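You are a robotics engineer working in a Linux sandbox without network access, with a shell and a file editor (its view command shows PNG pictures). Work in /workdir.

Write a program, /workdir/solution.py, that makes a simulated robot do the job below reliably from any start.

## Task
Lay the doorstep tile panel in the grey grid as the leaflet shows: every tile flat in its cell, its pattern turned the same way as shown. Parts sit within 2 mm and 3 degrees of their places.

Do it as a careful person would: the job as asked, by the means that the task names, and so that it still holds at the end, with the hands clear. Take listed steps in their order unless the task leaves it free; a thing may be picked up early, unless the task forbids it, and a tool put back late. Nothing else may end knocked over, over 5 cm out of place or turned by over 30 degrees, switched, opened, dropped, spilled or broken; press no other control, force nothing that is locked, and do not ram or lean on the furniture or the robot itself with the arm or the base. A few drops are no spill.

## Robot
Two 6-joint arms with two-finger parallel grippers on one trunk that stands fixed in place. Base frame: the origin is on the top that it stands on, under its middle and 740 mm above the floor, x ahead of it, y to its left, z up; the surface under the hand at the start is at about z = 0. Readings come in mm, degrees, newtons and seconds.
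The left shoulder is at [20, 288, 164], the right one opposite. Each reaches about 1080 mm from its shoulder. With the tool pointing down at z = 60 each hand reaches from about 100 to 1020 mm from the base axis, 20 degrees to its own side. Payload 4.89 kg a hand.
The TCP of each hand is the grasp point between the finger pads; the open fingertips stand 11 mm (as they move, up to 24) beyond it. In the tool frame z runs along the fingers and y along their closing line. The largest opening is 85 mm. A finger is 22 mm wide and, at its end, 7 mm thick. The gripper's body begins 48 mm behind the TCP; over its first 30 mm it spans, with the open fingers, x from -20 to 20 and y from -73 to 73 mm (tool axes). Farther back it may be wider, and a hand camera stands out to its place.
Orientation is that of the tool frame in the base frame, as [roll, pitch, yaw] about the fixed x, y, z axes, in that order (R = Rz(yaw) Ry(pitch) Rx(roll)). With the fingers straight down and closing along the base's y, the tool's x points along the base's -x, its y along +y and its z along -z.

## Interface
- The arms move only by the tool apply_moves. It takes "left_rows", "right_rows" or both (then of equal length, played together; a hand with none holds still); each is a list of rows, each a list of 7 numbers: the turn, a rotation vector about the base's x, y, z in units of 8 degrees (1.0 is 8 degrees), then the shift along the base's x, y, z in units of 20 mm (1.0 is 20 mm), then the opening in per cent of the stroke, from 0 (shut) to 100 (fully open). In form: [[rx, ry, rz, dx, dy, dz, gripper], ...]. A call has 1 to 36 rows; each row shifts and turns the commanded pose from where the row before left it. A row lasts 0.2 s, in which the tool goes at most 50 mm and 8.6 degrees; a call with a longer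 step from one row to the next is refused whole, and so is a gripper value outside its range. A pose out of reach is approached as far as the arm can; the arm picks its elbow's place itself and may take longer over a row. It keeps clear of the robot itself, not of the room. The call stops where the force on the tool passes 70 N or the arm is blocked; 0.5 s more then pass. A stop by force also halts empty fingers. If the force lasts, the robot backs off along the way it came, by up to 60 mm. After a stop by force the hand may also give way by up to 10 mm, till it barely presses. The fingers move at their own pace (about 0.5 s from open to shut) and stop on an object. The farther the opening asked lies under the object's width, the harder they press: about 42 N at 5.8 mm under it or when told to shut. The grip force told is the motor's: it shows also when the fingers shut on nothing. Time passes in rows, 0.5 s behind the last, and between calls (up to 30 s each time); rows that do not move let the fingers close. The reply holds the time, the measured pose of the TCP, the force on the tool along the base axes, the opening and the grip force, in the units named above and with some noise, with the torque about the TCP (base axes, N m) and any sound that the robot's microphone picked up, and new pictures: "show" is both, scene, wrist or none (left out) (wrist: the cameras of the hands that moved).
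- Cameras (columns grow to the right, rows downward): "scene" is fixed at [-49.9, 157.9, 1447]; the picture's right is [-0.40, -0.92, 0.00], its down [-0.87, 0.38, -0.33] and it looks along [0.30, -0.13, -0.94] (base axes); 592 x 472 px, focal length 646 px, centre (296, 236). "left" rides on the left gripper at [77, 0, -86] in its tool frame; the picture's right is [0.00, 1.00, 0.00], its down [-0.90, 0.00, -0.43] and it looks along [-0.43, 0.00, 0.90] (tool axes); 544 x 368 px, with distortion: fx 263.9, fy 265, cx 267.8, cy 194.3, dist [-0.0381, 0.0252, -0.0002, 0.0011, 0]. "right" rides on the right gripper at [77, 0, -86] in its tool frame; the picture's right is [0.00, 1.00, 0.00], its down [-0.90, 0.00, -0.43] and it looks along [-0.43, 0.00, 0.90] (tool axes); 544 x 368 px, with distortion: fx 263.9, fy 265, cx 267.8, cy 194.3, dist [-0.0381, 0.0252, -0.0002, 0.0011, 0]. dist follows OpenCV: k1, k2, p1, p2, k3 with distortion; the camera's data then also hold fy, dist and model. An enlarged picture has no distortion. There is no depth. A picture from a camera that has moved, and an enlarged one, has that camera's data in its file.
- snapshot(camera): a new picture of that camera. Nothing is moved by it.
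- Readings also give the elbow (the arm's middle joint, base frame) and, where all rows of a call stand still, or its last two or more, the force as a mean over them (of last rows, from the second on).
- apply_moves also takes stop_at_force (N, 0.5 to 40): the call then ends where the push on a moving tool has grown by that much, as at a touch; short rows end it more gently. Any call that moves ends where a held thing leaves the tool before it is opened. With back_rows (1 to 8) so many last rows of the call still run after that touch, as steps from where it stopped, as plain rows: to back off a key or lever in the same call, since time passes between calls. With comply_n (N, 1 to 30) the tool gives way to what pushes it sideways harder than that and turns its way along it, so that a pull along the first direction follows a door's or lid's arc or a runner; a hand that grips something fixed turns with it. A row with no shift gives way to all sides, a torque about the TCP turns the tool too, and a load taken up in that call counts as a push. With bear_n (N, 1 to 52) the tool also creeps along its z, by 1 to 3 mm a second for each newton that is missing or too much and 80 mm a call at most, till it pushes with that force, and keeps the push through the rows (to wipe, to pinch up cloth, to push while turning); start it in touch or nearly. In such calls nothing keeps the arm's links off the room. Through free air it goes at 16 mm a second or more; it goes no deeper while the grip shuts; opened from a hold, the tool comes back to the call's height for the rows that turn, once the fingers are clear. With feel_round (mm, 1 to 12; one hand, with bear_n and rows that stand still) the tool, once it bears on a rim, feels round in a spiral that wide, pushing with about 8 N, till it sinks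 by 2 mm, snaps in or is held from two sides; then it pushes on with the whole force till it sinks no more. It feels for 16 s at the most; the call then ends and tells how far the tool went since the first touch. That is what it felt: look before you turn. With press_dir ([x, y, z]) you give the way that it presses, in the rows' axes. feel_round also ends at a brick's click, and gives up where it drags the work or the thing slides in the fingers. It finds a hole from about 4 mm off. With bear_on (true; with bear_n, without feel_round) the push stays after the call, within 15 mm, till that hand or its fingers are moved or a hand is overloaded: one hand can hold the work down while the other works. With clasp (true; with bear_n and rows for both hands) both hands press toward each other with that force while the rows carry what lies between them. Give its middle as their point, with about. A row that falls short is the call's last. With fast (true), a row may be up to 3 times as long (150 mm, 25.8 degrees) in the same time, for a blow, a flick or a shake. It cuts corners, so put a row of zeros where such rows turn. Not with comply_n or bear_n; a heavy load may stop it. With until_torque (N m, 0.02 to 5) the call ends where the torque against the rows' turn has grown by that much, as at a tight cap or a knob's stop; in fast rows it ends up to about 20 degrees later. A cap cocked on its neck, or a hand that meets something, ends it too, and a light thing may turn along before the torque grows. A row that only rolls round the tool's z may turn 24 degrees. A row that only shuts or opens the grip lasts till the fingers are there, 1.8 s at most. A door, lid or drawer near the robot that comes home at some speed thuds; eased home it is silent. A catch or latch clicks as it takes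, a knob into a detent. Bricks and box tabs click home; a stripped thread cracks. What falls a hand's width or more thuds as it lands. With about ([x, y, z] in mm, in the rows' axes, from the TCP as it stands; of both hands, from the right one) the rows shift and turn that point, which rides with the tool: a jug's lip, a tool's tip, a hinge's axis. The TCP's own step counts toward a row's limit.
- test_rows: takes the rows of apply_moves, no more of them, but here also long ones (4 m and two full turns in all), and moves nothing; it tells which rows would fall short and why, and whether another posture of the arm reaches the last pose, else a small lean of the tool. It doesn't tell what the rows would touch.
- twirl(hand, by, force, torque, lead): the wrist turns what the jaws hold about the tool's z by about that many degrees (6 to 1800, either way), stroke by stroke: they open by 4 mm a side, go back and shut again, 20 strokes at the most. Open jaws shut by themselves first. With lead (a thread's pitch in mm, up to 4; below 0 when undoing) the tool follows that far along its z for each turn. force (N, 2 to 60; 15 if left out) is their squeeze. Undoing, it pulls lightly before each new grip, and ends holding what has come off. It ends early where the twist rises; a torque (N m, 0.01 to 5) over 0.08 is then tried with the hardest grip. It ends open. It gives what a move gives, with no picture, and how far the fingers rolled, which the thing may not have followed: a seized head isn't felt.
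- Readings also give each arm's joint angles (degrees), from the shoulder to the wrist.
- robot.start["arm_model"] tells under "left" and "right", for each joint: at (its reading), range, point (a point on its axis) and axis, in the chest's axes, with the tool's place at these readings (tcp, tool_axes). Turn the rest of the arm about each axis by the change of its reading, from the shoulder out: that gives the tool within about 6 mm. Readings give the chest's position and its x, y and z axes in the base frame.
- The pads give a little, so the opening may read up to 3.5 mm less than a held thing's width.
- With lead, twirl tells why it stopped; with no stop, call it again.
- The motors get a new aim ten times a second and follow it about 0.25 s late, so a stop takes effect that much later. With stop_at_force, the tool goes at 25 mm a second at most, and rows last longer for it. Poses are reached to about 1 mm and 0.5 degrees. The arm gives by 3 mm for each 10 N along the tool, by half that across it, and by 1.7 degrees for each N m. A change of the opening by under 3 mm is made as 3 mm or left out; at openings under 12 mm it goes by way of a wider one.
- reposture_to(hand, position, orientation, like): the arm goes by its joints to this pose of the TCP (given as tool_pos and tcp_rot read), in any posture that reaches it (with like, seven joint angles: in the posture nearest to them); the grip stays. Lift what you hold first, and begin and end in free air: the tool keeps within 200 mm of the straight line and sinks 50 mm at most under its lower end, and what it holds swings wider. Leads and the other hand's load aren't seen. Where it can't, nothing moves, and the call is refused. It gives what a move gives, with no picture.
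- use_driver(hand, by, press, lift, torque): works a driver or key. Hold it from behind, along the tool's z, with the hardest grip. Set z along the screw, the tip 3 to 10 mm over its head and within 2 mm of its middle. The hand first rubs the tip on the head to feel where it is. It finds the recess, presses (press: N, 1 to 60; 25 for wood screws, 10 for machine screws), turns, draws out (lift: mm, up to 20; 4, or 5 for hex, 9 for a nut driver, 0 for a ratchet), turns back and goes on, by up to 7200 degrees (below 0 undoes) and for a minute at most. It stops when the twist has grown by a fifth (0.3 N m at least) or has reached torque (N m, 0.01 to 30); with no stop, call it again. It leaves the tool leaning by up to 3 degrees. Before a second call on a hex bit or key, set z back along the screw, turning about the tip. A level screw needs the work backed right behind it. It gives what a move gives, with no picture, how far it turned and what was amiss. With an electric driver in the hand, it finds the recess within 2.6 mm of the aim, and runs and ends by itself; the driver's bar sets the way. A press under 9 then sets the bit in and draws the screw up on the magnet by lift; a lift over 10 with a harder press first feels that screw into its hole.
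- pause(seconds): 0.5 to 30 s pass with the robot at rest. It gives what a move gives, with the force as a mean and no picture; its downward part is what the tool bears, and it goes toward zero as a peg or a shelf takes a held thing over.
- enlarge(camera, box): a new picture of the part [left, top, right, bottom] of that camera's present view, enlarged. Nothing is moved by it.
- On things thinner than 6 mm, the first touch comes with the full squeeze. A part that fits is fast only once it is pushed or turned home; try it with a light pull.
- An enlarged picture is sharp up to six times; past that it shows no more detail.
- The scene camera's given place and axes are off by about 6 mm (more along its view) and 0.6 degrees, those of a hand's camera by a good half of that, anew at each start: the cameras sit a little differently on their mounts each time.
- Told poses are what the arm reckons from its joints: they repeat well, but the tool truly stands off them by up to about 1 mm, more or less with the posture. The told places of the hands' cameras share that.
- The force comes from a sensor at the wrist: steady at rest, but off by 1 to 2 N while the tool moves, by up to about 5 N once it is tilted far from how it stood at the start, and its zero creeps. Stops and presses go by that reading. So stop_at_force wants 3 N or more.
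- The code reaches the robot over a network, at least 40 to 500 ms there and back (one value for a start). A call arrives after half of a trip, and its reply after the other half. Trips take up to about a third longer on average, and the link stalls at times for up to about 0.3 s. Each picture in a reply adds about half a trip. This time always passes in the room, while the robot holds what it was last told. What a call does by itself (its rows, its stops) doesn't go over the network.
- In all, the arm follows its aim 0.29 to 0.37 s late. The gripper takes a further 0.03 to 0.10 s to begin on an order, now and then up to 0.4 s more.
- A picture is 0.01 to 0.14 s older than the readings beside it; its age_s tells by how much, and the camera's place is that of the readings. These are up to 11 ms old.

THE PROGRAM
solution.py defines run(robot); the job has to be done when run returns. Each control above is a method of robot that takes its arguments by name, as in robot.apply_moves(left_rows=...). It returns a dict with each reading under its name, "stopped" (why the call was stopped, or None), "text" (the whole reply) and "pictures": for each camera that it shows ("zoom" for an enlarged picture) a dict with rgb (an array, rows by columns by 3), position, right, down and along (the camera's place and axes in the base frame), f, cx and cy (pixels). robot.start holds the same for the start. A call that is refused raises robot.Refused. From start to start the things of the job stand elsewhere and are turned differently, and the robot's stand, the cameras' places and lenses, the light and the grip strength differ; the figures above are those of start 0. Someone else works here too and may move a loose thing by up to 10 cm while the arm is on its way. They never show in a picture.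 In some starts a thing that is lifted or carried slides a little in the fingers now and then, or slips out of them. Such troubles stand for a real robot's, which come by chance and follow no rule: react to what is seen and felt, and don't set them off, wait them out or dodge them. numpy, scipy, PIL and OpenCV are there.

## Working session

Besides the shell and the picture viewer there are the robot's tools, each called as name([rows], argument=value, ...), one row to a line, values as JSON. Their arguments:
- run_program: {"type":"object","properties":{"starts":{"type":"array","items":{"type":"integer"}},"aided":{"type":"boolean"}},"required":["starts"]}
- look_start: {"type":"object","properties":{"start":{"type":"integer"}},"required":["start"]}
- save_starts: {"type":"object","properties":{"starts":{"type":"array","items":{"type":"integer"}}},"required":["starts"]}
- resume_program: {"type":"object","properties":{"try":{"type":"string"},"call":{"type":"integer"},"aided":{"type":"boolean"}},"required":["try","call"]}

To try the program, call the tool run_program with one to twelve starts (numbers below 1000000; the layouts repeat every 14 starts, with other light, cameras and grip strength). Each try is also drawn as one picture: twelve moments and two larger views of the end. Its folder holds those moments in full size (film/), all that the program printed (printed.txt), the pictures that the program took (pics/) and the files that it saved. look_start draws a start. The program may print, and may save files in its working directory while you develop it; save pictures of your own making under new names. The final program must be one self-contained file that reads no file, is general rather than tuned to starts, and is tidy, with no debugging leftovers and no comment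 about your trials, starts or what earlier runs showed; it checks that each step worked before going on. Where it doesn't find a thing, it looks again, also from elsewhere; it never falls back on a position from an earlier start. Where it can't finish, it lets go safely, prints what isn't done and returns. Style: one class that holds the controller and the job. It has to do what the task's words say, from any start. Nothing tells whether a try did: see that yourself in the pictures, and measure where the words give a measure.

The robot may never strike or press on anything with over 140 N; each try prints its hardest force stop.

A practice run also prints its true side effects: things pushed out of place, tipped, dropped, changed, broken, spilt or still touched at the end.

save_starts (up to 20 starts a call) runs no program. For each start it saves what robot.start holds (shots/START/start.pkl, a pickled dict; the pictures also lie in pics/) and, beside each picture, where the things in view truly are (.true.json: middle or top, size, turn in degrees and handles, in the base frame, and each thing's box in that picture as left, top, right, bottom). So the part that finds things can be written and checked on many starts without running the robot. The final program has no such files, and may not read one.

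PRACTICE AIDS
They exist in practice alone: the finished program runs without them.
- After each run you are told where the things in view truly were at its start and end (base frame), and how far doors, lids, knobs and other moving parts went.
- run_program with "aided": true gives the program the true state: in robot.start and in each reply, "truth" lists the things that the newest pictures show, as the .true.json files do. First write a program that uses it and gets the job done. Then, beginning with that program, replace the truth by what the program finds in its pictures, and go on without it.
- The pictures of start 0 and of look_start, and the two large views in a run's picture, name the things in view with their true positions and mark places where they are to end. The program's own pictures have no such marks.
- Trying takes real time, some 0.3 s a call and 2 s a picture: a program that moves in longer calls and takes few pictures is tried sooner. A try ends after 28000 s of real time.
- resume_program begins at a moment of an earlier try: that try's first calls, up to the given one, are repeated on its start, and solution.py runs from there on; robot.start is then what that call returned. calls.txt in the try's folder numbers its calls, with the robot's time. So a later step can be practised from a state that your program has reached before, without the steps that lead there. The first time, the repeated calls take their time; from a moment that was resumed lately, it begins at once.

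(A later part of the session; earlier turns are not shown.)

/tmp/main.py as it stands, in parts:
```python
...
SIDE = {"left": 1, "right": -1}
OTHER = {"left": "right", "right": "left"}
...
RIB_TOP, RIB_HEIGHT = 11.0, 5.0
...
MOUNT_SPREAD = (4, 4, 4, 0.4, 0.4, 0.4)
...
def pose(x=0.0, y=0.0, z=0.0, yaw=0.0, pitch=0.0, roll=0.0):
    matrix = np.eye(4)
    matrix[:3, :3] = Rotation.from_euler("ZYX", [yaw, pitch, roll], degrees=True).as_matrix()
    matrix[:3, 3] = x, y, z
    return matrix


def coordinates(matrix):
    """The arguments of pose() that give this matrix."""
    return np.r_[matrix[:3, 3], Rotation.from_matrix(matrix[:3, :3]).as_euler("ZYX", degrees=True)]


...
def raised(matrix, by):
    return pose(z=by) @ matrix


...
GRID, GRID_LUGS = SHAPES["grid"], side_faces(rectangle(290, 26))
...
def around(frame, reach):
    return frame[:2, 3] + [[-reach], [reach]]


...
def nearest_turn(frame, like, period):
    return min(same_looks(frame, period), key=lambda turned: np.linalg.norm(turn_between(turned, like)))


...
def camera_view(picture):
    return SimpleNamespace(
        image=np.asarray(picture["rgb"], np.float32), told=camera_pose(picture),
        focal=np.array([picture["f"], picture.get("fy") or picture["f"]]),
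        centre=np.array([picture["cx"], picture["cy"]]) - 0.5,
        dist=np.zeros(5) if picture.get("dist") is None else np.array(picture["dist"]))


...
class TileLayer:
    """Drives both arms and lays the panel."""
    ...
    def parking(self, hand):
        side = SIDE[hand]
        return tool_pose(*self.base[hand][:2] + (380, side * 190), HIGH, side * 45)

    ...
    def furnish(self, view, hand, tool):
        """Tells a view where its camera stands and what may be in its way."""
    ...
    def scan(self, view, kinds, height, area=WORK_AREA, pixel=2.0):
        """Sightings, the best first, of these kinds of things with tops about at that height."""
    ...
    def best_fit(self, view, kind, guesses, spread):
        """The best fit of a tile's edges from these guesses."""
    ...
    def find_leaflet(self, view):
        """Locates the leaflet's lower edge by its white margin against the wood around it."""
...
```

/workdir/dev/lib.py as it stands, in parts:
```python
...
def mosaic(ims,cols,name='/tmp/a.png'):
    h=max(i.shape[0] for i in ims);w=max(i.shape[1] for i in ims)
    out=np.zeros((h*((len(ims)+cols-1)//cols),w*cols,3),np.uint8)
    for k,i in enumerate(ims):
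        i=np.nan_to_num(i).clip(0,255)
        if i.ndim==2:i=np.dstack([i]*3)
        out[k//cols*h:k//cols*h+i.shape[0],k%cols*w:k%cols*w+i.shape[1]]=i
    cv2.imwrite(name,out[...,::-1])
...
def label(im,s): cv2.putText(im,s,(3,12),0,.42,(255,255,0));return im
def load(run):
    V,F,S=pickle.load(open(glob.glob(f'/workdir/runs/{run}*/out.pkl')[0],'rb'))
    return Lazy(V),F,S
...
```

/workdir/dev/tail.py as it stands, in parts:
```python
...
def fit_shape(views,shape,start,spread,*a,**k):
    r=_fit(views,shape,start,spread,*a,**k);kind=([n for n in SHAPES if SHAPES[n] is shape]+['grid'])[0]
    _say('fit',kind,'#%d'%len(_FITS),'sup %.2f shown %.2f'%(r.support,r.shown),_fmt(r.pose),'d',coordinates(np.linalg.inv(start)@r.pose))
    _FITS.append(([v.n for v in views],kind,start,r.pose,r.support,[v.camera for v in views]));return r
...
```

```bash
cd /workdir/runs/024_start71; ls | head; ls pics | wc -l; ls pics | grep png | head -80 | tr '\n' ' '; sed -n 1,130p calls.txt | cut -c1-150
```

```text
calls.txt
film
film.png
pics
printed.txt
solution.py
1378
000_left.png 000_right.png 000_scene.png 011_left.png 014_left.png 018_left.png 021_left.png 025_left.png 028_left.png 032_left.png 035_left.png 039_left.png 042_left.png 046_left.png 050_left.png 053_left.png 057_left.png 065_left.png 066_zoom.png 068_zoom.png 069_zoom.png 070_zoom.png 071_zoom.png 072_zoom.png 073_zoom.png 074_zoom.png 075_zoom.png 076_zoom.png 077_zoom.png 081_left.png 082_zoom.png 084_zoom.png 085_zoom.png 089_left.png 092_left.png 093_zoom.png 095_zoom.png 096_zoom.png 1000_left.png 1001_zoom.png 1004_left.png 1005_zoom.png 1008_zoom.png 1015_left.png 1016_zoom.png 1019_zoom.png 1027_left.png 1028_zoom.png 1031_zoom.png 1038_left.png 1039_zoom.png 103_right.png 1046_left.png 1047_zoom.png 1050_zoom.png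 1057_left.png 1058_zoom.png 1061_zoom.png 106_right.png 1072_right.png 1073_zoom.png 1076_zoom.png 1077_zoom.png 1080_zoom.png 1086_left.png 1087_zoom.png 1090_zoom.png 1094_zoom.png 1097_zoom.png 1108_right.png 1109_zoom.png 110_right.png 1112_zoom.png 1113_zoom.png 1116_zoom.png 1121_left.png 1122_zoom.png 1125_zoom.png 1129_zoom.png 1132_zoom.png 1 1.9 s apply_moves
2 3.7 s apply_moves
3 3.7 s test_rows
4 7.1 s apply_moves
5 7.1 s test_rows
6 9.5 s apply_moves
7 9.6 s test_rows
8 13.5 s apply_moves
9 13.5 s snapshot
10 14.7 s test_rows
11 16.6 s apply_moves
12 16.7 s snapshot
13 17.1 s test_rows
14 19.4 s apply_moves
15 19.5 s snapshot
16 20.0 s test_rows
17 23.5 s apply_moves
18 23.6 s snapshot
19 24.1 s test_rows
20 27.6 s apply_moves
21 27.7 s snapshot
22 28.1 s test_rows
23 31.7 s apply_moves
24 31.7 s snapshot
25 32.5 s test_rows
26 36.1 s apply_moves
27 36.1 s snapshot
28 36.7 s test_rows
29 40.2 s apply_moves
30 40.2 s snapshot
31 40.8 s test_rows
32 44.3 s apply_moves
33 44.4 s snapshot
34 45.0 s test_rows
35 48.5 s apply_moves
36 48.6 s snapshot
37 49.4 s test_rows
38 53.0 s apply_moves
39 53.0 s snapshot
40 53.5 s test_rows
41 57.0 s apply_moves
42 57.0 s snapshot
43 57.5 s test_rows
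44 61.0 s apply_moves
45 61.1 s snapshot
46 61.6 s test_rows
47 65.2 s apply_moves
48 65.2 s snapshot
49 66.0 s test_rows
50 69.6 s apply_moves
51 72.1 s apply_moves
52 73.6 s apply_moves
53 74.1 s test_rows
54 76.6 s apply_moves
55 76.7 s snapshot
56 79.0 s enlarge
57 79.3 s enlarge
58 79.8 s enlarge
59 80.1 s enlarge
60 81.1 s enlarge
61 81.4 s enlarge
62 81.9 s enlarge
63 82.4 s enlarge
64 82.8 s enlarge
65 83.4 s enlarge
66 85.8 s enlarge
67 87.1 s test_rows
68 89.7 s apply_moves
69 89.8 s snapshot
70 91.7 s enlarge
71 92.1 s enlarge
72 92.5 s enlarge
73 93.0 s test_rows
74 97.1 s apply_moves
75 97.2 s snapshot
76 98.2 s test_rows
77 101.2 s apply_moves
78 101.2 s snapshot
79 103.5 s enlarge
80 103.7 s enlarge
81 106.5 s enlarge
82 109.4 s test_rows
83 113.3 s apply_moves
84 113.4 s test_rows
85 117.5 s apply_moves
86 117.6 s snapshot
87 118.1 s test_rows
88 121.6 s apply_moves
89 121.7 s snapshot
90 122.2 s test_rows
91 125.7 s apply_moves
92 125.8 s snapshot
93 126.3 s test_rows
94 129.8 s apply_moves
95 129.8 s snapshot
96 130.7 s test_rows
97 134.2 s apply_moves
98 137.0 s apply_moves
99 138.5 s apply_moves
100 138.9 s test_rows
101 141.4 s apply_moves
102 141.5 s snapshot
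103 143.1 s enlarge
104 143.4 s enlarge
105 145.2 s enlarge
106 146.1 s test_rows
107 148.7 s apply_moves
108 148.7 s snapshot
109 150.9 s enlarge
110 153.7 s enlarge
111 154.9 s test_rows
112 159.2 s apply_moves
113 159.2 s snapshot
114 161.2 s enlarge
115 162.3 s enlarge
116 164.7 s test_rows
117 167.6 s apply_moves
118 167.7 s snapshot
119 169.3 s enlarge
120 169.9 s test_rows
121 173.1 s apply_moves
122 173.1 s test_rows
123 173.2 s enlarge
124 174.5 s apply_moves
125 177.5 s apply_moves
126 178.8 s apply_moves
127 180.4 s apply_moves
128 182.4 s apply_moves
129 182.4 s test_rows
130 184.8 s apply_moves
```

```bash
cd /workdir/dev; cat > /tmp/m.py <<'E'
exec(open('/workdir/dev/lib.py').read())
R='/workdir/runs/024_start71/pics/'
names='014_left 018_left 021_left 025_left 028_left 032_left 035_left 039_left 042_left 046_left 050_left 053_left 057_left 103_right 106_right 110_right'.split()
ims=[label(cv2.resize(cv2.imread(R+n+'.png')[...,::-1].copy(),None,fx=.7,fy=.7,interpolation=cv2.INTER_AREA),n) for n in names]
mosaic(ims,4)
E
python3 /tmp/m.py; cat /workdir/runs/024_start71/pics/018_left.json; ls /workdir/runs/024_start71/pics | grep png | sort -n | sed -n 36,60p | tr '\n' ' '
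```

```text
{"position": [243.4, -13.0, 239.7], "right": [0.0019, 1.0, 0.0017], "down": [0.9009, -0.0024, 0.4341], "along": [0.4341, 0.0008, -0.9009], "f": 263.9, "cx": 267.8, "cy": 194.3, "fy": 265.0, "dist": [-0.0381, 0.0252, -0.0002, 0.0011, 0], "model": "radial", "age_s": 0.092}093_zoom.png 095_zoom.png 096_zoom.png 103_right.png 106_right.png 110_right.png 113_right.png 122_right.png 123_zoom.png 124_zoom.png 125_zoom.png 128_right.png 129_zoom.png 131_zoom.png 135_right.png 136_zoom.png 137_zoom.png 141_right.png 142_zoom.png 146_zoom.png 155_right.png 156_zoom.png 160_right.png 161_zoom.png 168_right.png 
```

View /tmp/a.png

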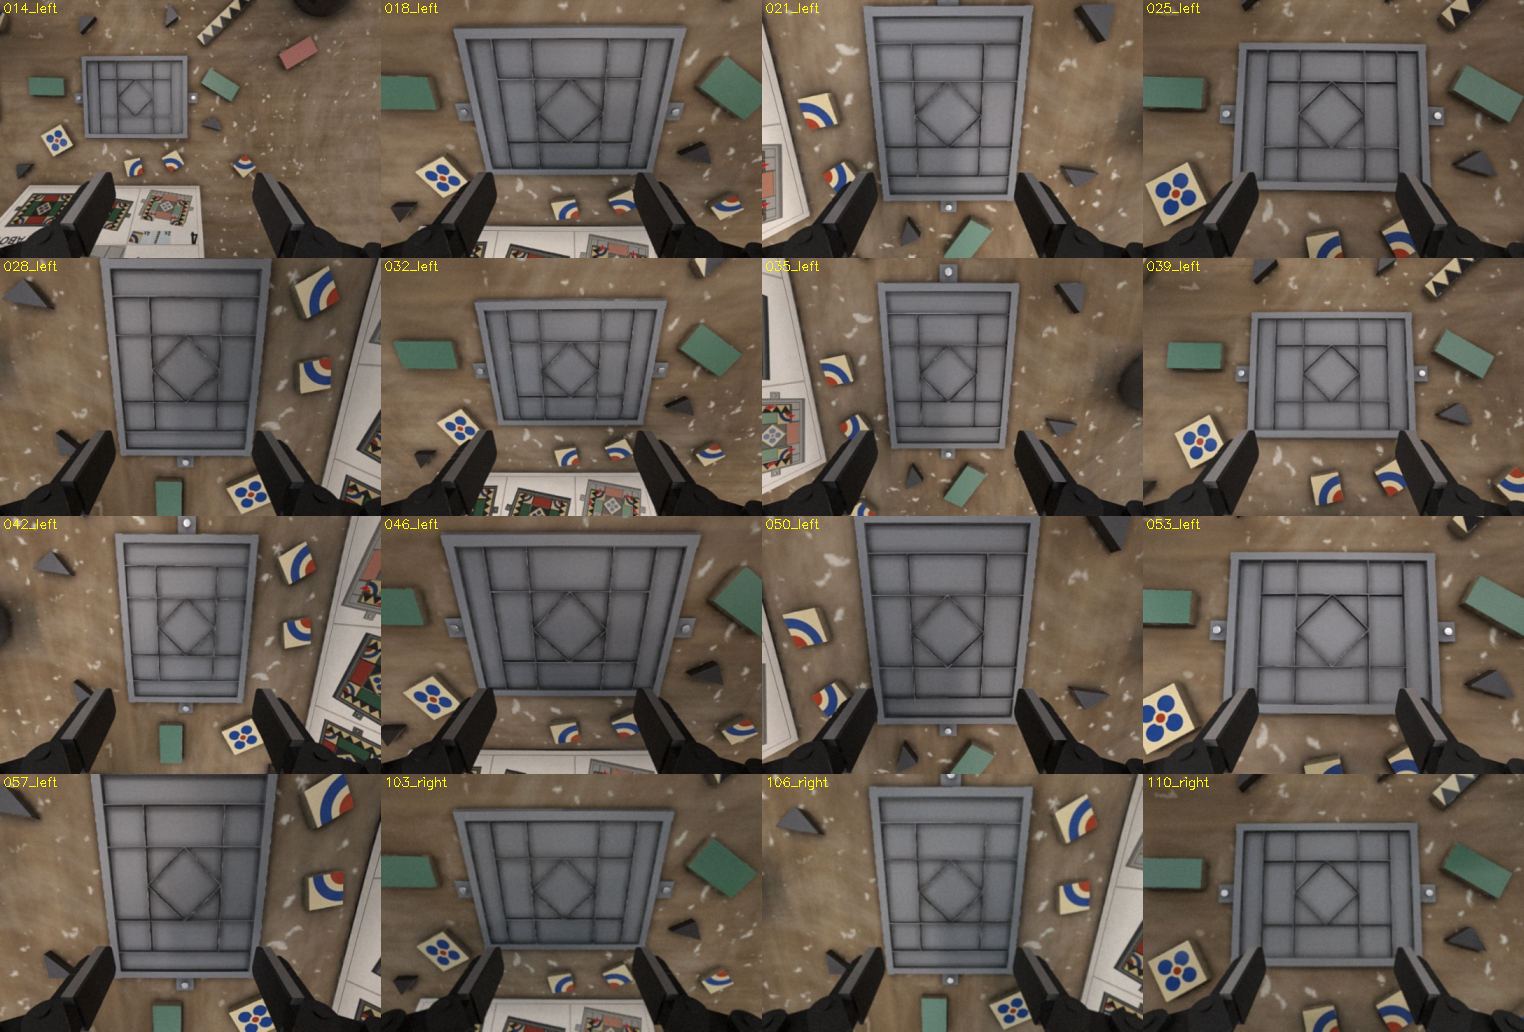

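```bash
cd /workdir/dev; cat > /tmp/rep.py <<'E'
exec(open('/workdir/dev/lib.py').read())
def stub(run):
    V,F,S=load(run)
    class R: start=S
    return TileLayer(R)
def picview(t,R,n,hand=None):
    j=json.load(open(R+n+'.json'));j['rgb']=cv2.imread(R+n+'.png')[...,::-1].copy()
    v=camera_view(j);hand=hand or n.split('_')[1]
    tool=v.told@np.linalg.inv(t.nominal_mount[hand])
    o=OTHER[hand];c=coordinates(t.parking(o));t.reading[o+'_tool_pos']=c[:3];t.reading[o+'_tcp_rot']=c[:2:-1]
    return t.furnish(v,hand,tool)
E
cat > /tmp/m.py <<'E'
exec(open('/tmp/rep.py').read())
R='/workdir/runs/024_start71/pics/'
t=stub('025')
print(t.find_leaflet(picview(t,R,'011_left')))
v=picview(t,R,'014_left');s=t.scan(v,['grid'],RIB_TOP-3,pixel=4.0);t.site=raised(s[0].pose,3);print(coordinates(t.site))
for names in ('018_left 021_left 025_left 028_left','032_left 035_left 039_left 042_left','046_left 050_left 053_left 057_left','103_right 106_right 110_right 113_right'):
    views=[];hints=[]
    for n in names.split():
        v=picview(t,R,n)
        for s in t.scan(v,['grid'],RIB_TOP-3,around(t.site,200),3.0)[:1]:
            views.append(v);hints.append(raised(nearest_turn(s.pose,t.site,180),3));print(n,coordinates(hints[-1]))
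    rough=fit_shape(views,GRID,t.site,(20,20,2,3,.1,.1),(4,4,2.5,1.5),mount_spread=MOUNT_SPREAD,hints=hints)
    print('rough',rough.support,coordinates(rough.pose),coordinates(rough.mount))
    fine=fit_shape(views,GRID,raised(rough.pose,11-rough.pose[2,3]),(2,2,.01,1,.05,.05),(2,1.2,1),mount_spread=MOUNT_SPREAD)
    print('fine',fine.support,coordinates(fine.pose),coordinates(rough.mount@fine.mount))
E
python3 /tmp/m.py; grep -i -m8 'calib\|mount' /workdir/runs/025_start71/log.txt; cat tail.py
```

```text
  12   16.3   calibrate left 240
  24   31.6   = calibrate False [320.5 -37.1 152.3 -89.9  10.    0.1] w 85.0 [0.5, -0.1, 0.0] (11s)
  24   31.6   calibrate left 280
  40   57.5   = calibrate True [ 236.9   -9.3   62.3 -179.8    0.1    0. ] w 85.0 [0.1, -0.2, -0.7] (16s)
  69   83.6   calibrate right 240
  87  122.2   = calibrate True [236.   -9.5  61.9 179.6  -0.1   0. ] w 85.0 [0.3, -1.1, 0.2] (19s)

# ======================= development tail =======================
import pickle as _pk, time as _tm, traceback as _tb
np.set_printoptions(precision=2,suppress=True,linewidth=200)
_LOG=open('log.txt','w');_FITS=[];_T=[None];_depth=[0];_N=[0]
def _say(*a):
    print('%4d %6.1f'%(_N[0],_T[0].reading['time_s']),' '*_depth[0],*a,file=_LOG,flush=True)
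def _fmt(x):
    if isinstance(x,np.ndarray) and x.shape==(4,4):
        return str(coordinates(x@FINGERS_DOWN if x[2,2]<0 else x))
    if isinstance(x,SimpleNamespace):
        if hasattr(x,'image'): return 'view'
        return '{'+' '.join(f'{k}={_fmt(v)}' for k,v in vars(x).items() if k not in('balls','mount'))+'}'
    if isinstance(x,(float,np.floating)): return '%.2f'%x
    if isinstance(x,np.ndarray) and x.size>8: return str(x[-1])
    if isinstance(x,(list,tuple)): return '['+', '.join(_fmt(v) for v in x[:4])+']'
    if callable(x): return ''
    return str(x)
def _wrap(name):
    f=getattr(TileLayer,name,None)
    if f is None: return
    def g(self,*a,**k):
        _say(name,*[_fmt(x) for x in a]);_depth[0]+=1;t=_tm.time()
        try: r=f(self,*a,**k)
        finally: _depth[0]-=1
        h=[x for x in a if isinstance(x,str) and x in SIDE] or [x.hand for x in a if hasattr(x,'hand')]
        _say('=',name,_fmt(r),*([_fmt(self.tool(h[0])),'w',self.width(h[0]),self.reading[h[0]+'_force']] if h else []),'(%.0fs)'%(_tm.time()-t))
        return r
    setattr(TileLayer,name,g)
for _n in 'prepare calibrate find_leaflet find_grid feel_frame survey lay pick examine touch_down settle measure_held insert bed_in press_home mend rub stage drag remeasure let_go put_down check_panel sight_grid'.split(): _wrap(_n)
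_go=TileLayer.go
def _go2(self,hand,goal):
    r=_go(self,hand,goal)
    if not r:_say('GO FAILED',hand,_fmt(goal),_fmt(self.tool(hand)),self.reading['stopped'],self.clearance(hand,goal,self.opening[hand]))
    return r
TileLayer.go=_go2
_fit=fit_shape
def fit_shape(views,shape,start,spread,*a,**k):
    r=_fit(views,shape,start,spread,*a,**k);kind=([n for n in SHAPES if SHAPES[n] is shape]+['grid'])[0]
    _say('fit',kind,'#%d'%len(_FITS),'sup %.2f shown %.2f'%(r.support,r.shown),_fmt(r.pose),'d',coordinates(np.linalg.inv(start)@r.pose))
    _FITS.append(([v.n for v in views],kind,start,r.pose,r.support,[v.camera for v in views]));return r
_VIEWS=[];_look=TileLayer.look
def _look2(self,hand,box=None):
    v=_look(self,hand,box);v.n=len(_VIEWS);_VIEWS.append(SimpleNamespace(**{**vars(v),'image':cv2.imencode('.png',v.image.astype(np.uint8))[1],'tiles':v.tiles,'truth':self.robot.last.get('truth')}));_say('look v%d'%v.n);return v
TileLayer.look=_look2
class _W:
    def __init__(s,r): s.r=r;s.start=r.start;s.Refused=r.Refused;s.last={}
    def __getattr__(s,n):
        def g(**k):
            r=getattr(s.r,n)(**k);_N[0]+=1;s.last=r
            if n=='test_rows' and 'fall short' in r['text']:_say('TEST',r['text'][:200])
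            if n=='apply_moves' and r['stopped'] and ('stop_at_force' not in k or 'changed by as much' not in r['stopped']):_say('STOP',r['stopped'][:200])
            return r
        return g
def run(robot):
    t=TileLayer(_W(robot));_T[0]=t
    try: _main(t)
    except Exception: _say(_tb.format_exc());raise
    finally:
        _pk.dump((_VIEWS,_FITS,{k:v for k,v in vars(t).items() if k!='robot'}),open('out.pkl','wb'))
def _main(t):
    t.run();_say('TRUTH',[(x['name'][:7],x['centre'],x['yaw']) for x in t.robot.last.get('truth') or []])Traceback (most recent call last):
  File "/tmp/m.py", line 3, in <module>
    t=stub('025')
  File "<string>", line 5, in stub
  File "main", line 618, in __init__
KeyError: 'arm_model'
```

save_starts(starts=[71])

```text
shots/71: start.pkl, pics/000_scene.true.json, pics/000_right.true.json, pics/000_left.true.json
```

```bash
cd /workdir/dev; sed -n 1,45p ../runs/025_start71/log.txt | cut -c1-200; echo; grep -h "= calibrate" ../runs/0{1,2}*/log.txt | awk '{print $5}' | sort | uniq -c; grep -c "= calibrate False" ../runs/0{1,2}*/log.txt | grep -v ":0"
```

```text
   0    0.0  prepare
   9   13.4   look v0
   9   13.4   find_leaflet view
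   9   13.4   = find_leaflet True [429.1  -0.9 404.6   0.2  -4.9  -0.1] w 85.0 [0.2, 0.6, -0.3] (1s)
   9   13.4   find_grid left [360, 110]
  12   16.3    look v1
  12   16.3   = find_grid True [413.5 109.8 345.9  -0.3  19.8  -0.1] w 85.0 [-0.7, -0.7, 0.0] (2s)
  12   16.3   calibrate left 240
  15   19.2    look v2
  18   23.4    look v3
  21   27.5    look v4
  24   31.6    look v5
  24   31.6    fit grid #0 sup 0.57 shown 0.94 [314.97  -9.14  11.71  89.33   0.14   0.03] d [ 3.86  6.03  0.71 -0.67  0.14  0.03]
  24   31.6   = calibrate False [320.5 -37.1 152.3 -89.9  10.    0.1] w 85.0 [0.5, -0.1, 0.0] (11s)
  24   31.6   calibrate left 280
  27   36.1    look v6
  30   40.2    look v7
  33   44.3    look v8
  36   48.5    look v9
  36   48.5    fit grid #1 sup 0.97 shown 1.00 [320.39  -9.48  11.39  89.97  -0.06  -0.22] d [ 3.52  0.61  0.39 -0.03 -0.06 -0.22]
  36   48.5    feel_frame left [320.39  -9.48  11.39  89.97  -0.06  -0.22]
  38   53.0     touch_down left [237.35  -9.45  21.37 179.97   0.22  -0.06]
  39   55.9     = touch_down 11.89 [ 236.7   -9.6   22.2 -179.8    0.1    0. ] w 85.0 [0.3, -0.4, 0.8] (1s)
  40   57.5    = feel_frame 11.89 [ 236.9   -9.3   62.3 -179.8    0.1    0. ] w 85.0 [0.1, -0.2, -0.7] (4s)
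  40   57.5    fit grid #2 sup 0.97 shown 1.00 [320.38  -9.49  11.87  90.04  -0.07  -0.25] d [-0.01  0.01 -0.02  0.06 -0.01 -0.03]
  40   57.5   = calibrate True [ 236.9   -9.3   62.3 -179.8    0.1    0. ] w 85.0 [0.1, -0.2, -0.7] (16s)
  40   57.5   survey left [360, 110] 450 [triangle, flower, green oblong, red oblong]
  43   60.6    look v10
  43   60.6    examine left {kind=green oblong pose=[ 295.   -215.     12.     87.43    0.      0.  ]}
  44   60.6     look v11
  44   60.6     fit green oblong #3 sup 0.99 shown 1.00 [ 295.1  -215.61   11.96   89.28    0.06   -0.06] d [-0.66 -0.05 -0.04 -0.72  0.06 -0.06]
  44   60.6    = examine {kind=green oblong pose=[ 295.11 -215.58   12.     89.28    0.      0.  ]} [306.3 110.4 345.6 179.7  20.2  -0.4] w 85.0 [0.6, -0.2, -0.4] (2s)
  44   60.6    examine left {kind=green oblong pose=[293.   189.    12.    61.71   0.     0.  ]}
  45   60.6     look v12
  45   60.6     fit green oblong #4 sup 1.00 shown 1.00 [292.07 188.91  11.57  59.23  -0.05  -0.22] d [-0.01 -0.26 -0.43  0.26 -0.05 -0.22]
  45   60.6    = examine {kind=green oblong pose=[292.13 188.83  12.    59.23   0.     0.  ]} [306.3 110.4 345.6 179.7  20.2  -0.4] w 85.0 [0.6, -0.2, -0.4] (1s)
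  45   60.6    examine left {kind=triangle pose=[139.  79.  12.  -8.   0.   0.]}
  46   60.6     look v13
  46   60.6     fit triangle #5 sup 0.98 shown 1.00 [138.76  78.91  11.75  -8.41  -0.1    0.03] d [-0.42 -0.4  -0.25  1.06 -0.1   0.03]
  46   60.6    = examine {kind=triangle pose=[138.88  78.93  12.    -8.41   0.     0.  ]} [306.3 110.4 345.6 179.7  20.2  -0.4] w 85.0 [0.6, -0.2, -0.4] (1s)
  46   60.6    examine left {kind=triangle pose=[377. 173.  12.  72.   0.   0.]}
  47   60.6     look v14
  47   60.6     fit triangle #6 sup 1.00 shown 1.00 [377.56 174.24  12.06  73.95  -0.01  -0.01] d [ 1.04 -0.06  0.06 -1.84 -0.01 -0.01]
  47   60.6    = examine {kind=triangle pose=[377.56 174.25  12.    73.95   0.     0.  ]} [306.3 110.4 345.6 179.7  20.2  -0.4] w 85.0 [0.6, -0.2, -0.4] (1s)
  47   60.6    examine left {kind=triangle pose=[ 489. -293.   12.  136.    0.    0.]}

      1 False
    140 True
../runs/025_start71/log.txt:1
```

```bash
cd /workdir/dev; cat > /tmp/rep.py <<'E'
exec(open('/workdir/dev/lib.py').read())
def stub(start):
    S=pickle.load(open(f'/workdir/shots/{start}/start.pkl','rb'))
    class R: start=S
    return TileLayer(R)
def picview(t,R,n,hand=None):
    j=json.load(open(R+n+'.json'));j['rgb']=cv2.imread(R+n+'.png')[...,::-1].copy()
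    v=camera_view(j);hand=hand or n.split('_')[1]
    tool=v.told@np.linalg.inv(t.nominal_mount[hand])
    o=OTHER[hand];c=coordinates(t.parking(o));t.reading[o+'_tool_pos']=c[:3];t.reading[o+'_tcp_rot']=c[:2:-1]
    return t.furnish(v,hand,tool)
E
sed -i "s/stub('025')/stub(71)/" /tmp/m.py; python3 /tmp/m.py; python3 - <<'E'
exec(open('/workdir/dev/lib.py').read())
for r in sorted(glob.glob('/workdir/runs/02[0-35]*/out.pkl')):
    V,F,S=pickle.load(open(r,'rb'))
    print(r.split('/')[3],*[coordinates(S['mount_error'][h]) for h in SIDE],coordinates(np.linalg.inv(S['grid']['left'])@S['grid']['right']))
E
```

```text
True
[321. -13.  11.  90.   0.   0.]
018_left [316.  -6.  11.  90.   0.   0.]
021_left [322.  -3.  11.  90.   0.   0.]
025_left [319.  -6.  11.  90.   0.   0.]
028_left [319. -18.  11.  90.   0.   0.]
rough 0.5921843687374749 [314.93  -9.03  11.27  89.14   0.13  -0.06] [-0.2  -4.07  1.36  0.81 -0.29  0.05]
fine 0.5950248756218905 [314.95  -9.03  11.01  89.11   0.15  -0.03] [-0.13 -4.42  1.63  0.85 -0.31 -0.01]
032_left [316.  -6.  11.  90.   0.   0.]
035_left [322.  -3.  11.  90.   0.   0.]
039_left [322.  -6.  11.  90.   0.   0.]
042_left [319.  -6.  11.  90.   0.   0.]
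rough 0.5973534971644613 [318.    -5.18  -2.74  90.02  -0.63   0.74] [ -1.09 -10.35  11.17   0.08   0.56  -0.94]
fine 0.5959885386819485 [317.33  -6.51  10.97  90.98  -0.3    0.41] [ 0.56 -2.84  8.29 -0.98  0.42  0.47]
046_left [316.  -6.  11.  90.   0.   0.]
050_left [325.  -3.  11.  90.   0.   0.]
053_left [316. -18.  11.  90.   0.   0.]
057_left [316. -18.  11.  90.   0.   0.]
rough 0.5657894736842105 [319.19  -5.5    2.81  99.92  -0.05  -0.06] [-3.97 -1.57 11.14 -9.53  3.37 -0.06]
fine 0.717741935483871 [320.    -6.69  11.01  95.63  -0.06   0.08] [-3.8  -1.13  8.85 -5.31  2.16  0.08]
103_right [322.  -9.  11.  90.   0.   0.]
106_right [319. -12.  11.  90.   0.   0.]
110_right [322.  -9.  11.  90.   0.   0.]
113_right [319.  -6.  11.  90.   0.   0.]
rough 0.9747474747474747 [319.03 -10.07  10.27  89.47  -0.09  -0.04] [ 0.45 -4.2   1.66  0.54 -0.13 -0.17]
fine 0.9737373737373738 [319.   -10.1   10.97  89.37  -0.12  -0.09] [ 0.61 -3.96  1.02  0.64 -0.18 -0.16]
020_start56 [-1.47 -1.31  1.   -0.13  0.27 -0.19] [-1.2   0.39 -1.06  0.58 -0.15 -0.22] [ 1.34  1.16 -1.32 -1.06 -0.09  0.32]
020_start57 [1.68 2.03 2.86 0.82 0.2  0.35] [-0.95 -0.2   3.73 -0.15 -0.15 -0.22] [ 1.24  1.68 -0.42  0.68  0.03  0.14]
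020_start58 [-1.88  2.83 -2.79  0.29  0.14  0.16] [ 1.61 -1.4  -0.45  0.84 -0.04 -0.27] [ 0.16  0.49 -0.02 -0.41 -0.02 -0.03]
020_start59 [-1.05  1.19 -0.4  -0.03  0.08 -0.15] [ 1.49 -1.46 -3.4  -0.24 -0.23  0.13] [ 0.09  1.56  0.14  0.05  0.09 -0.01]
020_start60 [-3.08  0.71  0.64 -0.17  0.07 -0.1 ] [-4.06  3.39  0.44  0.07 -0.09  0.49] [-0.83 -0.5   0.72  0.28  0.08 -0.33]
020_start61 [-5.35 -1.19 -4.58  0.16 -0.01 -0.29] [-0.35 -0.13 -3.95  0.04 -0.16  0.2 ] [ 0.11  0.51 -0.09 -0.34  0.07  0.06]
020_start62 [-3.55  0.93  4.38 -0.22 -0.42  0.09] [ 0.48  1.85 -3.52 -0.    0.17 -0.34] [ 0.1   2.11 -0.86  0.6   0.01  0.08]
020_start63 [-2.05 -0.94  4.28 -0.2   0.15 -0.14] [-0.72  3.32 -0.63 -0.1   0.33 -0.21] [-0.47  1.08 -0.29  0.24  0.    0.03]
020_start64 [-2.73 -2.23  4.56  0.01 -0.17 -0.21] [-0.38 -3.58 -6.86  0.17 -0.14 -0.41] [-0.27 -0.74  0.96  0.04 -0.01 -0.06]
020_start65 [ 1.79 -0.36  2.81  0.07 -0.31  0.52] [ 0.62 -2.73 -3.73  0.67  0.18 -0.11] [ 1.37 -0.78  0.17 -0.21 -0.05  0.13]
020_start66 [ 5.3   5.45 -7.59 -0.05 -0.03 -0.08] [ 1.12 -0.53  3.78  0.01 -0.33 -0.31] [-0.98  0.99 -0.76 -0.19  0.15  0.02]
020_start67 [ 0.59  2.67 -7.43  0.27 -0.08  0.03] [ 2.03 -4.68  0.93 -0.37  0.15 -0.3 ] [-1.02 -0.6   0.17  0.73 -0.03  0.05]
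021_start65 [ 1.92 -0.55  2.71 -0.09 -0.31  0.48] [ 0.56 -3.17 -3.82  0.79  0.16 -0.15] [ 1.31 -0.74  0.12 -0.52 -0.07  0.23]
022_start28 [ 4.48  0.7  -4.93 -0.48 -0.29 -0.27] [-2.43  0.78 -5.64  0.35 -0.08  0.02] [ 0.54 -0.82 -0.44 -0.81  0.05  0.01]
022_start31 [-0.08  3.01 -0.04  0.28 -0.33 -0.24] [-2.92  0.5  -1.47 -0.17 -0.07 -0.06] [ 0.44  0.57 -0.4   0.2  -0.12  0.14]
022_start33 [-4.54  2.08  1.91  0.74 -0.18 -0.14] [ 0.96  0.64 -0.48 -0.14 -0.26  0.3 ] [ 0.89  0.11  0.6   0.99 -0.02  0.03]
022_start36 [-0.39  2.48  1.54 -0.5   0.17  0.25] [-3.35 -1.81 -1.34  0.36 -0.01  0.22] [-0.27  0.68 -0.56 -0.65  0.01  0.19]
022_start39 [-2.12  0.94  0.16  0.5   0.2   0.01] [ 0.74  0.36 -0.94  0.59 -0.21  0.11] [-0.69  1.26 -0.13  0.1  -0.03  0.06]
022_start41 [-1.15  2.86 -0.62 -0.33  0.38 -0.32] [-0.5  -2.69 -4.54 -0.4   0.    0.18] [ 0.19  0.86  0.01 -0.08 -0.05  0.16]
023_start28 [ 3.62  0.26 -5.31 -0.1  -0.16 -0.33] [-1.83  1.47 -5.44  0.2  -0.19  0.18] [ 0.62 -0.83 -0.97 -0.36  0.    0.02]
023_start33 [-4.11  2.05  1.92  0.61 -0.24 -0.14] [ 0.65  1.08 -0.34  0.23 -0.23  0.39] [ 1.09 -0.01  0.54  0.52 -0.03  0.06]
023_start36 [-0.05  2.51  1.62 -0.35  0.07  0.27] [-3.63 -1.48 -1.49 -0.46  0.17  0.26] [-0.06  0.71 -0.5   0.36  0.01  0.06]
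023_start39 [-1.96  1.09  0.14 -0.22  0.29  0.02] [ 0.32  0.86 -0.7   0.64 -0.12  0.22] [-0.59  1.27 -0.24 -0.64  0.09  0.11]
025_start71 [ 2.22 -0.83  8.19 -0.09  0.02  0.23] [ 0.79 -3.63  0.64  0.28 -0.14 -0.12] [-0.57  1.31 -0.44 -0.33  0.    0.16]
```

```bash
cd /workdir/dev; grep -h -B12 "= calibrate True" ../runs/0{1,2}*/log.txt | grep "fit grid" | awk '{print $7}' | sort | uniq -c | tr '\n' ' '; echo; echo sight_grid; grep -h -B1 "= sight_grid" ../runs/020*/log.txt | grep "fit grid" | awk '{print substr($7,1,3)}' | sort | uniq -c | tr '\n' ' '; echo
cat > /tmp/m.py <<'E'
exec(open('/tmp/rep.py').read())
R='/workdir/runs/024_start71/pics/'
t=stub(71)
print(t.find_leaflet(picview(t,R,'011_left')))
v=picview(t,R,'014_left');s=t.scan(v,['grid'],RIB_TOP-3,pixel=4.0);t.site=raised(s[0].pose,3);print(coordinates(t.site))
for names in ('018_left 021_left 025_left 028_left','032_left 035_left 039_left 042_left','046_left 050_left 053_left 057_left','103_right 106_right 110_right 113_right'):
    views=[];hints=[]
    for n in names.split():
        v=picview(t,R,n)
        for s in t.scan(v,['grid'],RIB_TOP-3,around(t.site,200),3.0)[:1]:
            g=raised(nearest_turn(s.pose,t.site,180),3)
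            t0=time.time()
            f=t.best_fit(v,'grid',[g@pose(x,y) for x,y in itertools.product((0,6,-6),repeat=2)],(8,8,8,3,0.5,0.5))
            views.append(v);hints.append(f.pose);print(n,coordinates(g),coordinates(f.pose),round(f.support,2),round(time.time()-t0,1))
    rough=fit_shape(views,GRID,t.site,(20,20,2,3,.1,.1),(2,4,2.5,1.5),mount_spread=MOUNT_SPREAD,hints=hints)
    print('rough',rough.support,coordinates(rough.pose),coordinates(rough.mount))
    fine=fit_shape(views,GRID,raised(rough.pose,11.5-rough.pose[2,3]),(2,2,.01,1,.05,.05),(2,1.2,1),mount_spread=MOUNT_SPREAD)
    print('fine',fine.support,coordinates(fine.pose),coordinates(rough.mount@fine.mount))
E
python3 /tmp/m.py
```

```text
      1 0.88       7 0.91       2 0.92       7 0.93      18 0.94      41 0.95      52 0.96      52 0.97      75 0.98      25 0.99 
sight_grid
      5 0.7     196 0.8     337 0.9 
True
[321. -13.  11.  90.   0.   0.]
018_left [316.  -6.  11.  90.   0.   0.] [318.5  -11.58  20.01  90.01  -0.13  -0.2 ] 0.99 0.3
021_left [322.  -3.  11.  90.   0.   0.] [322.69 -10.18  20.2   89.96  -0.26  -0.04] 0.99 0.1
025_left [319.  -6.  11.  90.   0.   0.] [325.56  -4.8    7.13  89.97  -0.01  -0.42] 0.81 1.0
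028_left [319. -18.  11.  90.   0.   0.] [321.79 -15.17  10.68  89.96  -0.03  -0.18] 0.73 1.1
rough 0.9835051546391752 [320.51  -9.56  10.86  90.22  -0.1   -0.17] [ 2.35 -1.68  9.07 -0.27 -0.01  0.1 ]
fine 0.9845360824742269 [320.48  -9.58  11.47  90.22  -0.12  -0.21] [ 2.33 -1.49  8.51 -0.26 -0.01  0.1 ]
032_left [316.  -6.  11.  90.   0.   0.] [318.45 -11.56  20.05  89.88  -0.1   -0.25] 0.98 0.4
035_left [322.  -3.  11.  90.   0.   0.] [322.83  -9.93  20.37  89.95  -0.36  -0.08] 0.99 0.8
039_left [322.  -6.  11.  90.   0.   0.] [323.45 -11.7   19.48  89.94   0.02  -0.33] 0.97 0.1
042_left [319.  -6.  11.  90.   0.   0.] [318.59  -9.25  20.05  89.94   0.07   0.04] 0.95 0.8
rough 0.9702780441035475 [320.62  -9.59  10.38  90.38  -0.15  -0.05] [ 1.69 -0.81  9.69 -0.43  0.14  0.29]
fine 0.974088291746641 [320.6   -9.61  11.47  90.43  -0.18  -0.11] [ 1.54 -0.46  8.62 -0.45  0.17  0.3 ]
046_left [316.  -6.  11.  90.   0.   0.] [318.61 -11.69  19.96  89.94  -0.01  -0.18] 0.99 0.3
050_left [325.  -3.  11.  90.   0.   0.] [318.16 -11.18   8.53  89.9   -0.28  -0.01] 0.81 1.0
053_left [316. -18.  11.  90.   0.   0.] [323.   -11.65  19.44  89.91  -0.11  -0.38] 0.95 0.3
057_left [316. -18.  11.  90.   0.   0.] [319.94 -13.87  15.07  90.02  -0.6   -0.21] 0.79 1.0
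rough 0.9791183294663574 [320.48  -9.6   11.18  89.67  -0.05  -0.17] [ 2.78 -1.49  8.68  0.23 -0.16  0.14]
fine 0.9802325581395349 [320.46  -9.61  11.49  89.68  -0.06  -0.2 ] [ 2.75 -1.39  8.39  0.23 -0.16  0.15]
103_right [322.  -9.  11.  90.   0.   0.] [321.53 -10.44  13.3   90.06  -0.12   0.19] 0.99 0.1
106_right [319. -12.  11.  90.   0.   0.] [318.86 -12.88  12.82  90.05  -0.28  -0.2 ] 0.98 0.1
110_right [322.  -9.  11.  90.   0.   0.] [322.63  -9.95  11.68  89.95  -0.04  -0.01] 0.98 0.1
113_right [319.  -6.  11.  90.   0.   0.] [319.15  -7.23  12.99  90.02  -0.04  -0.02] 0.97 0.1
rough 0.9747474747474747 [319.03 -10.07  10.27  89.47  -0.09  -0.04] [ 0.45 -4.2   1.66  0.54 -0.13 -0.17]
fine 0.9614604462474645 [318.98 -10.13  11.46  89.31  -0.14  -0.11] [ 0.7  -3.78  0.57  0.7  -0.2  -0.15]
```

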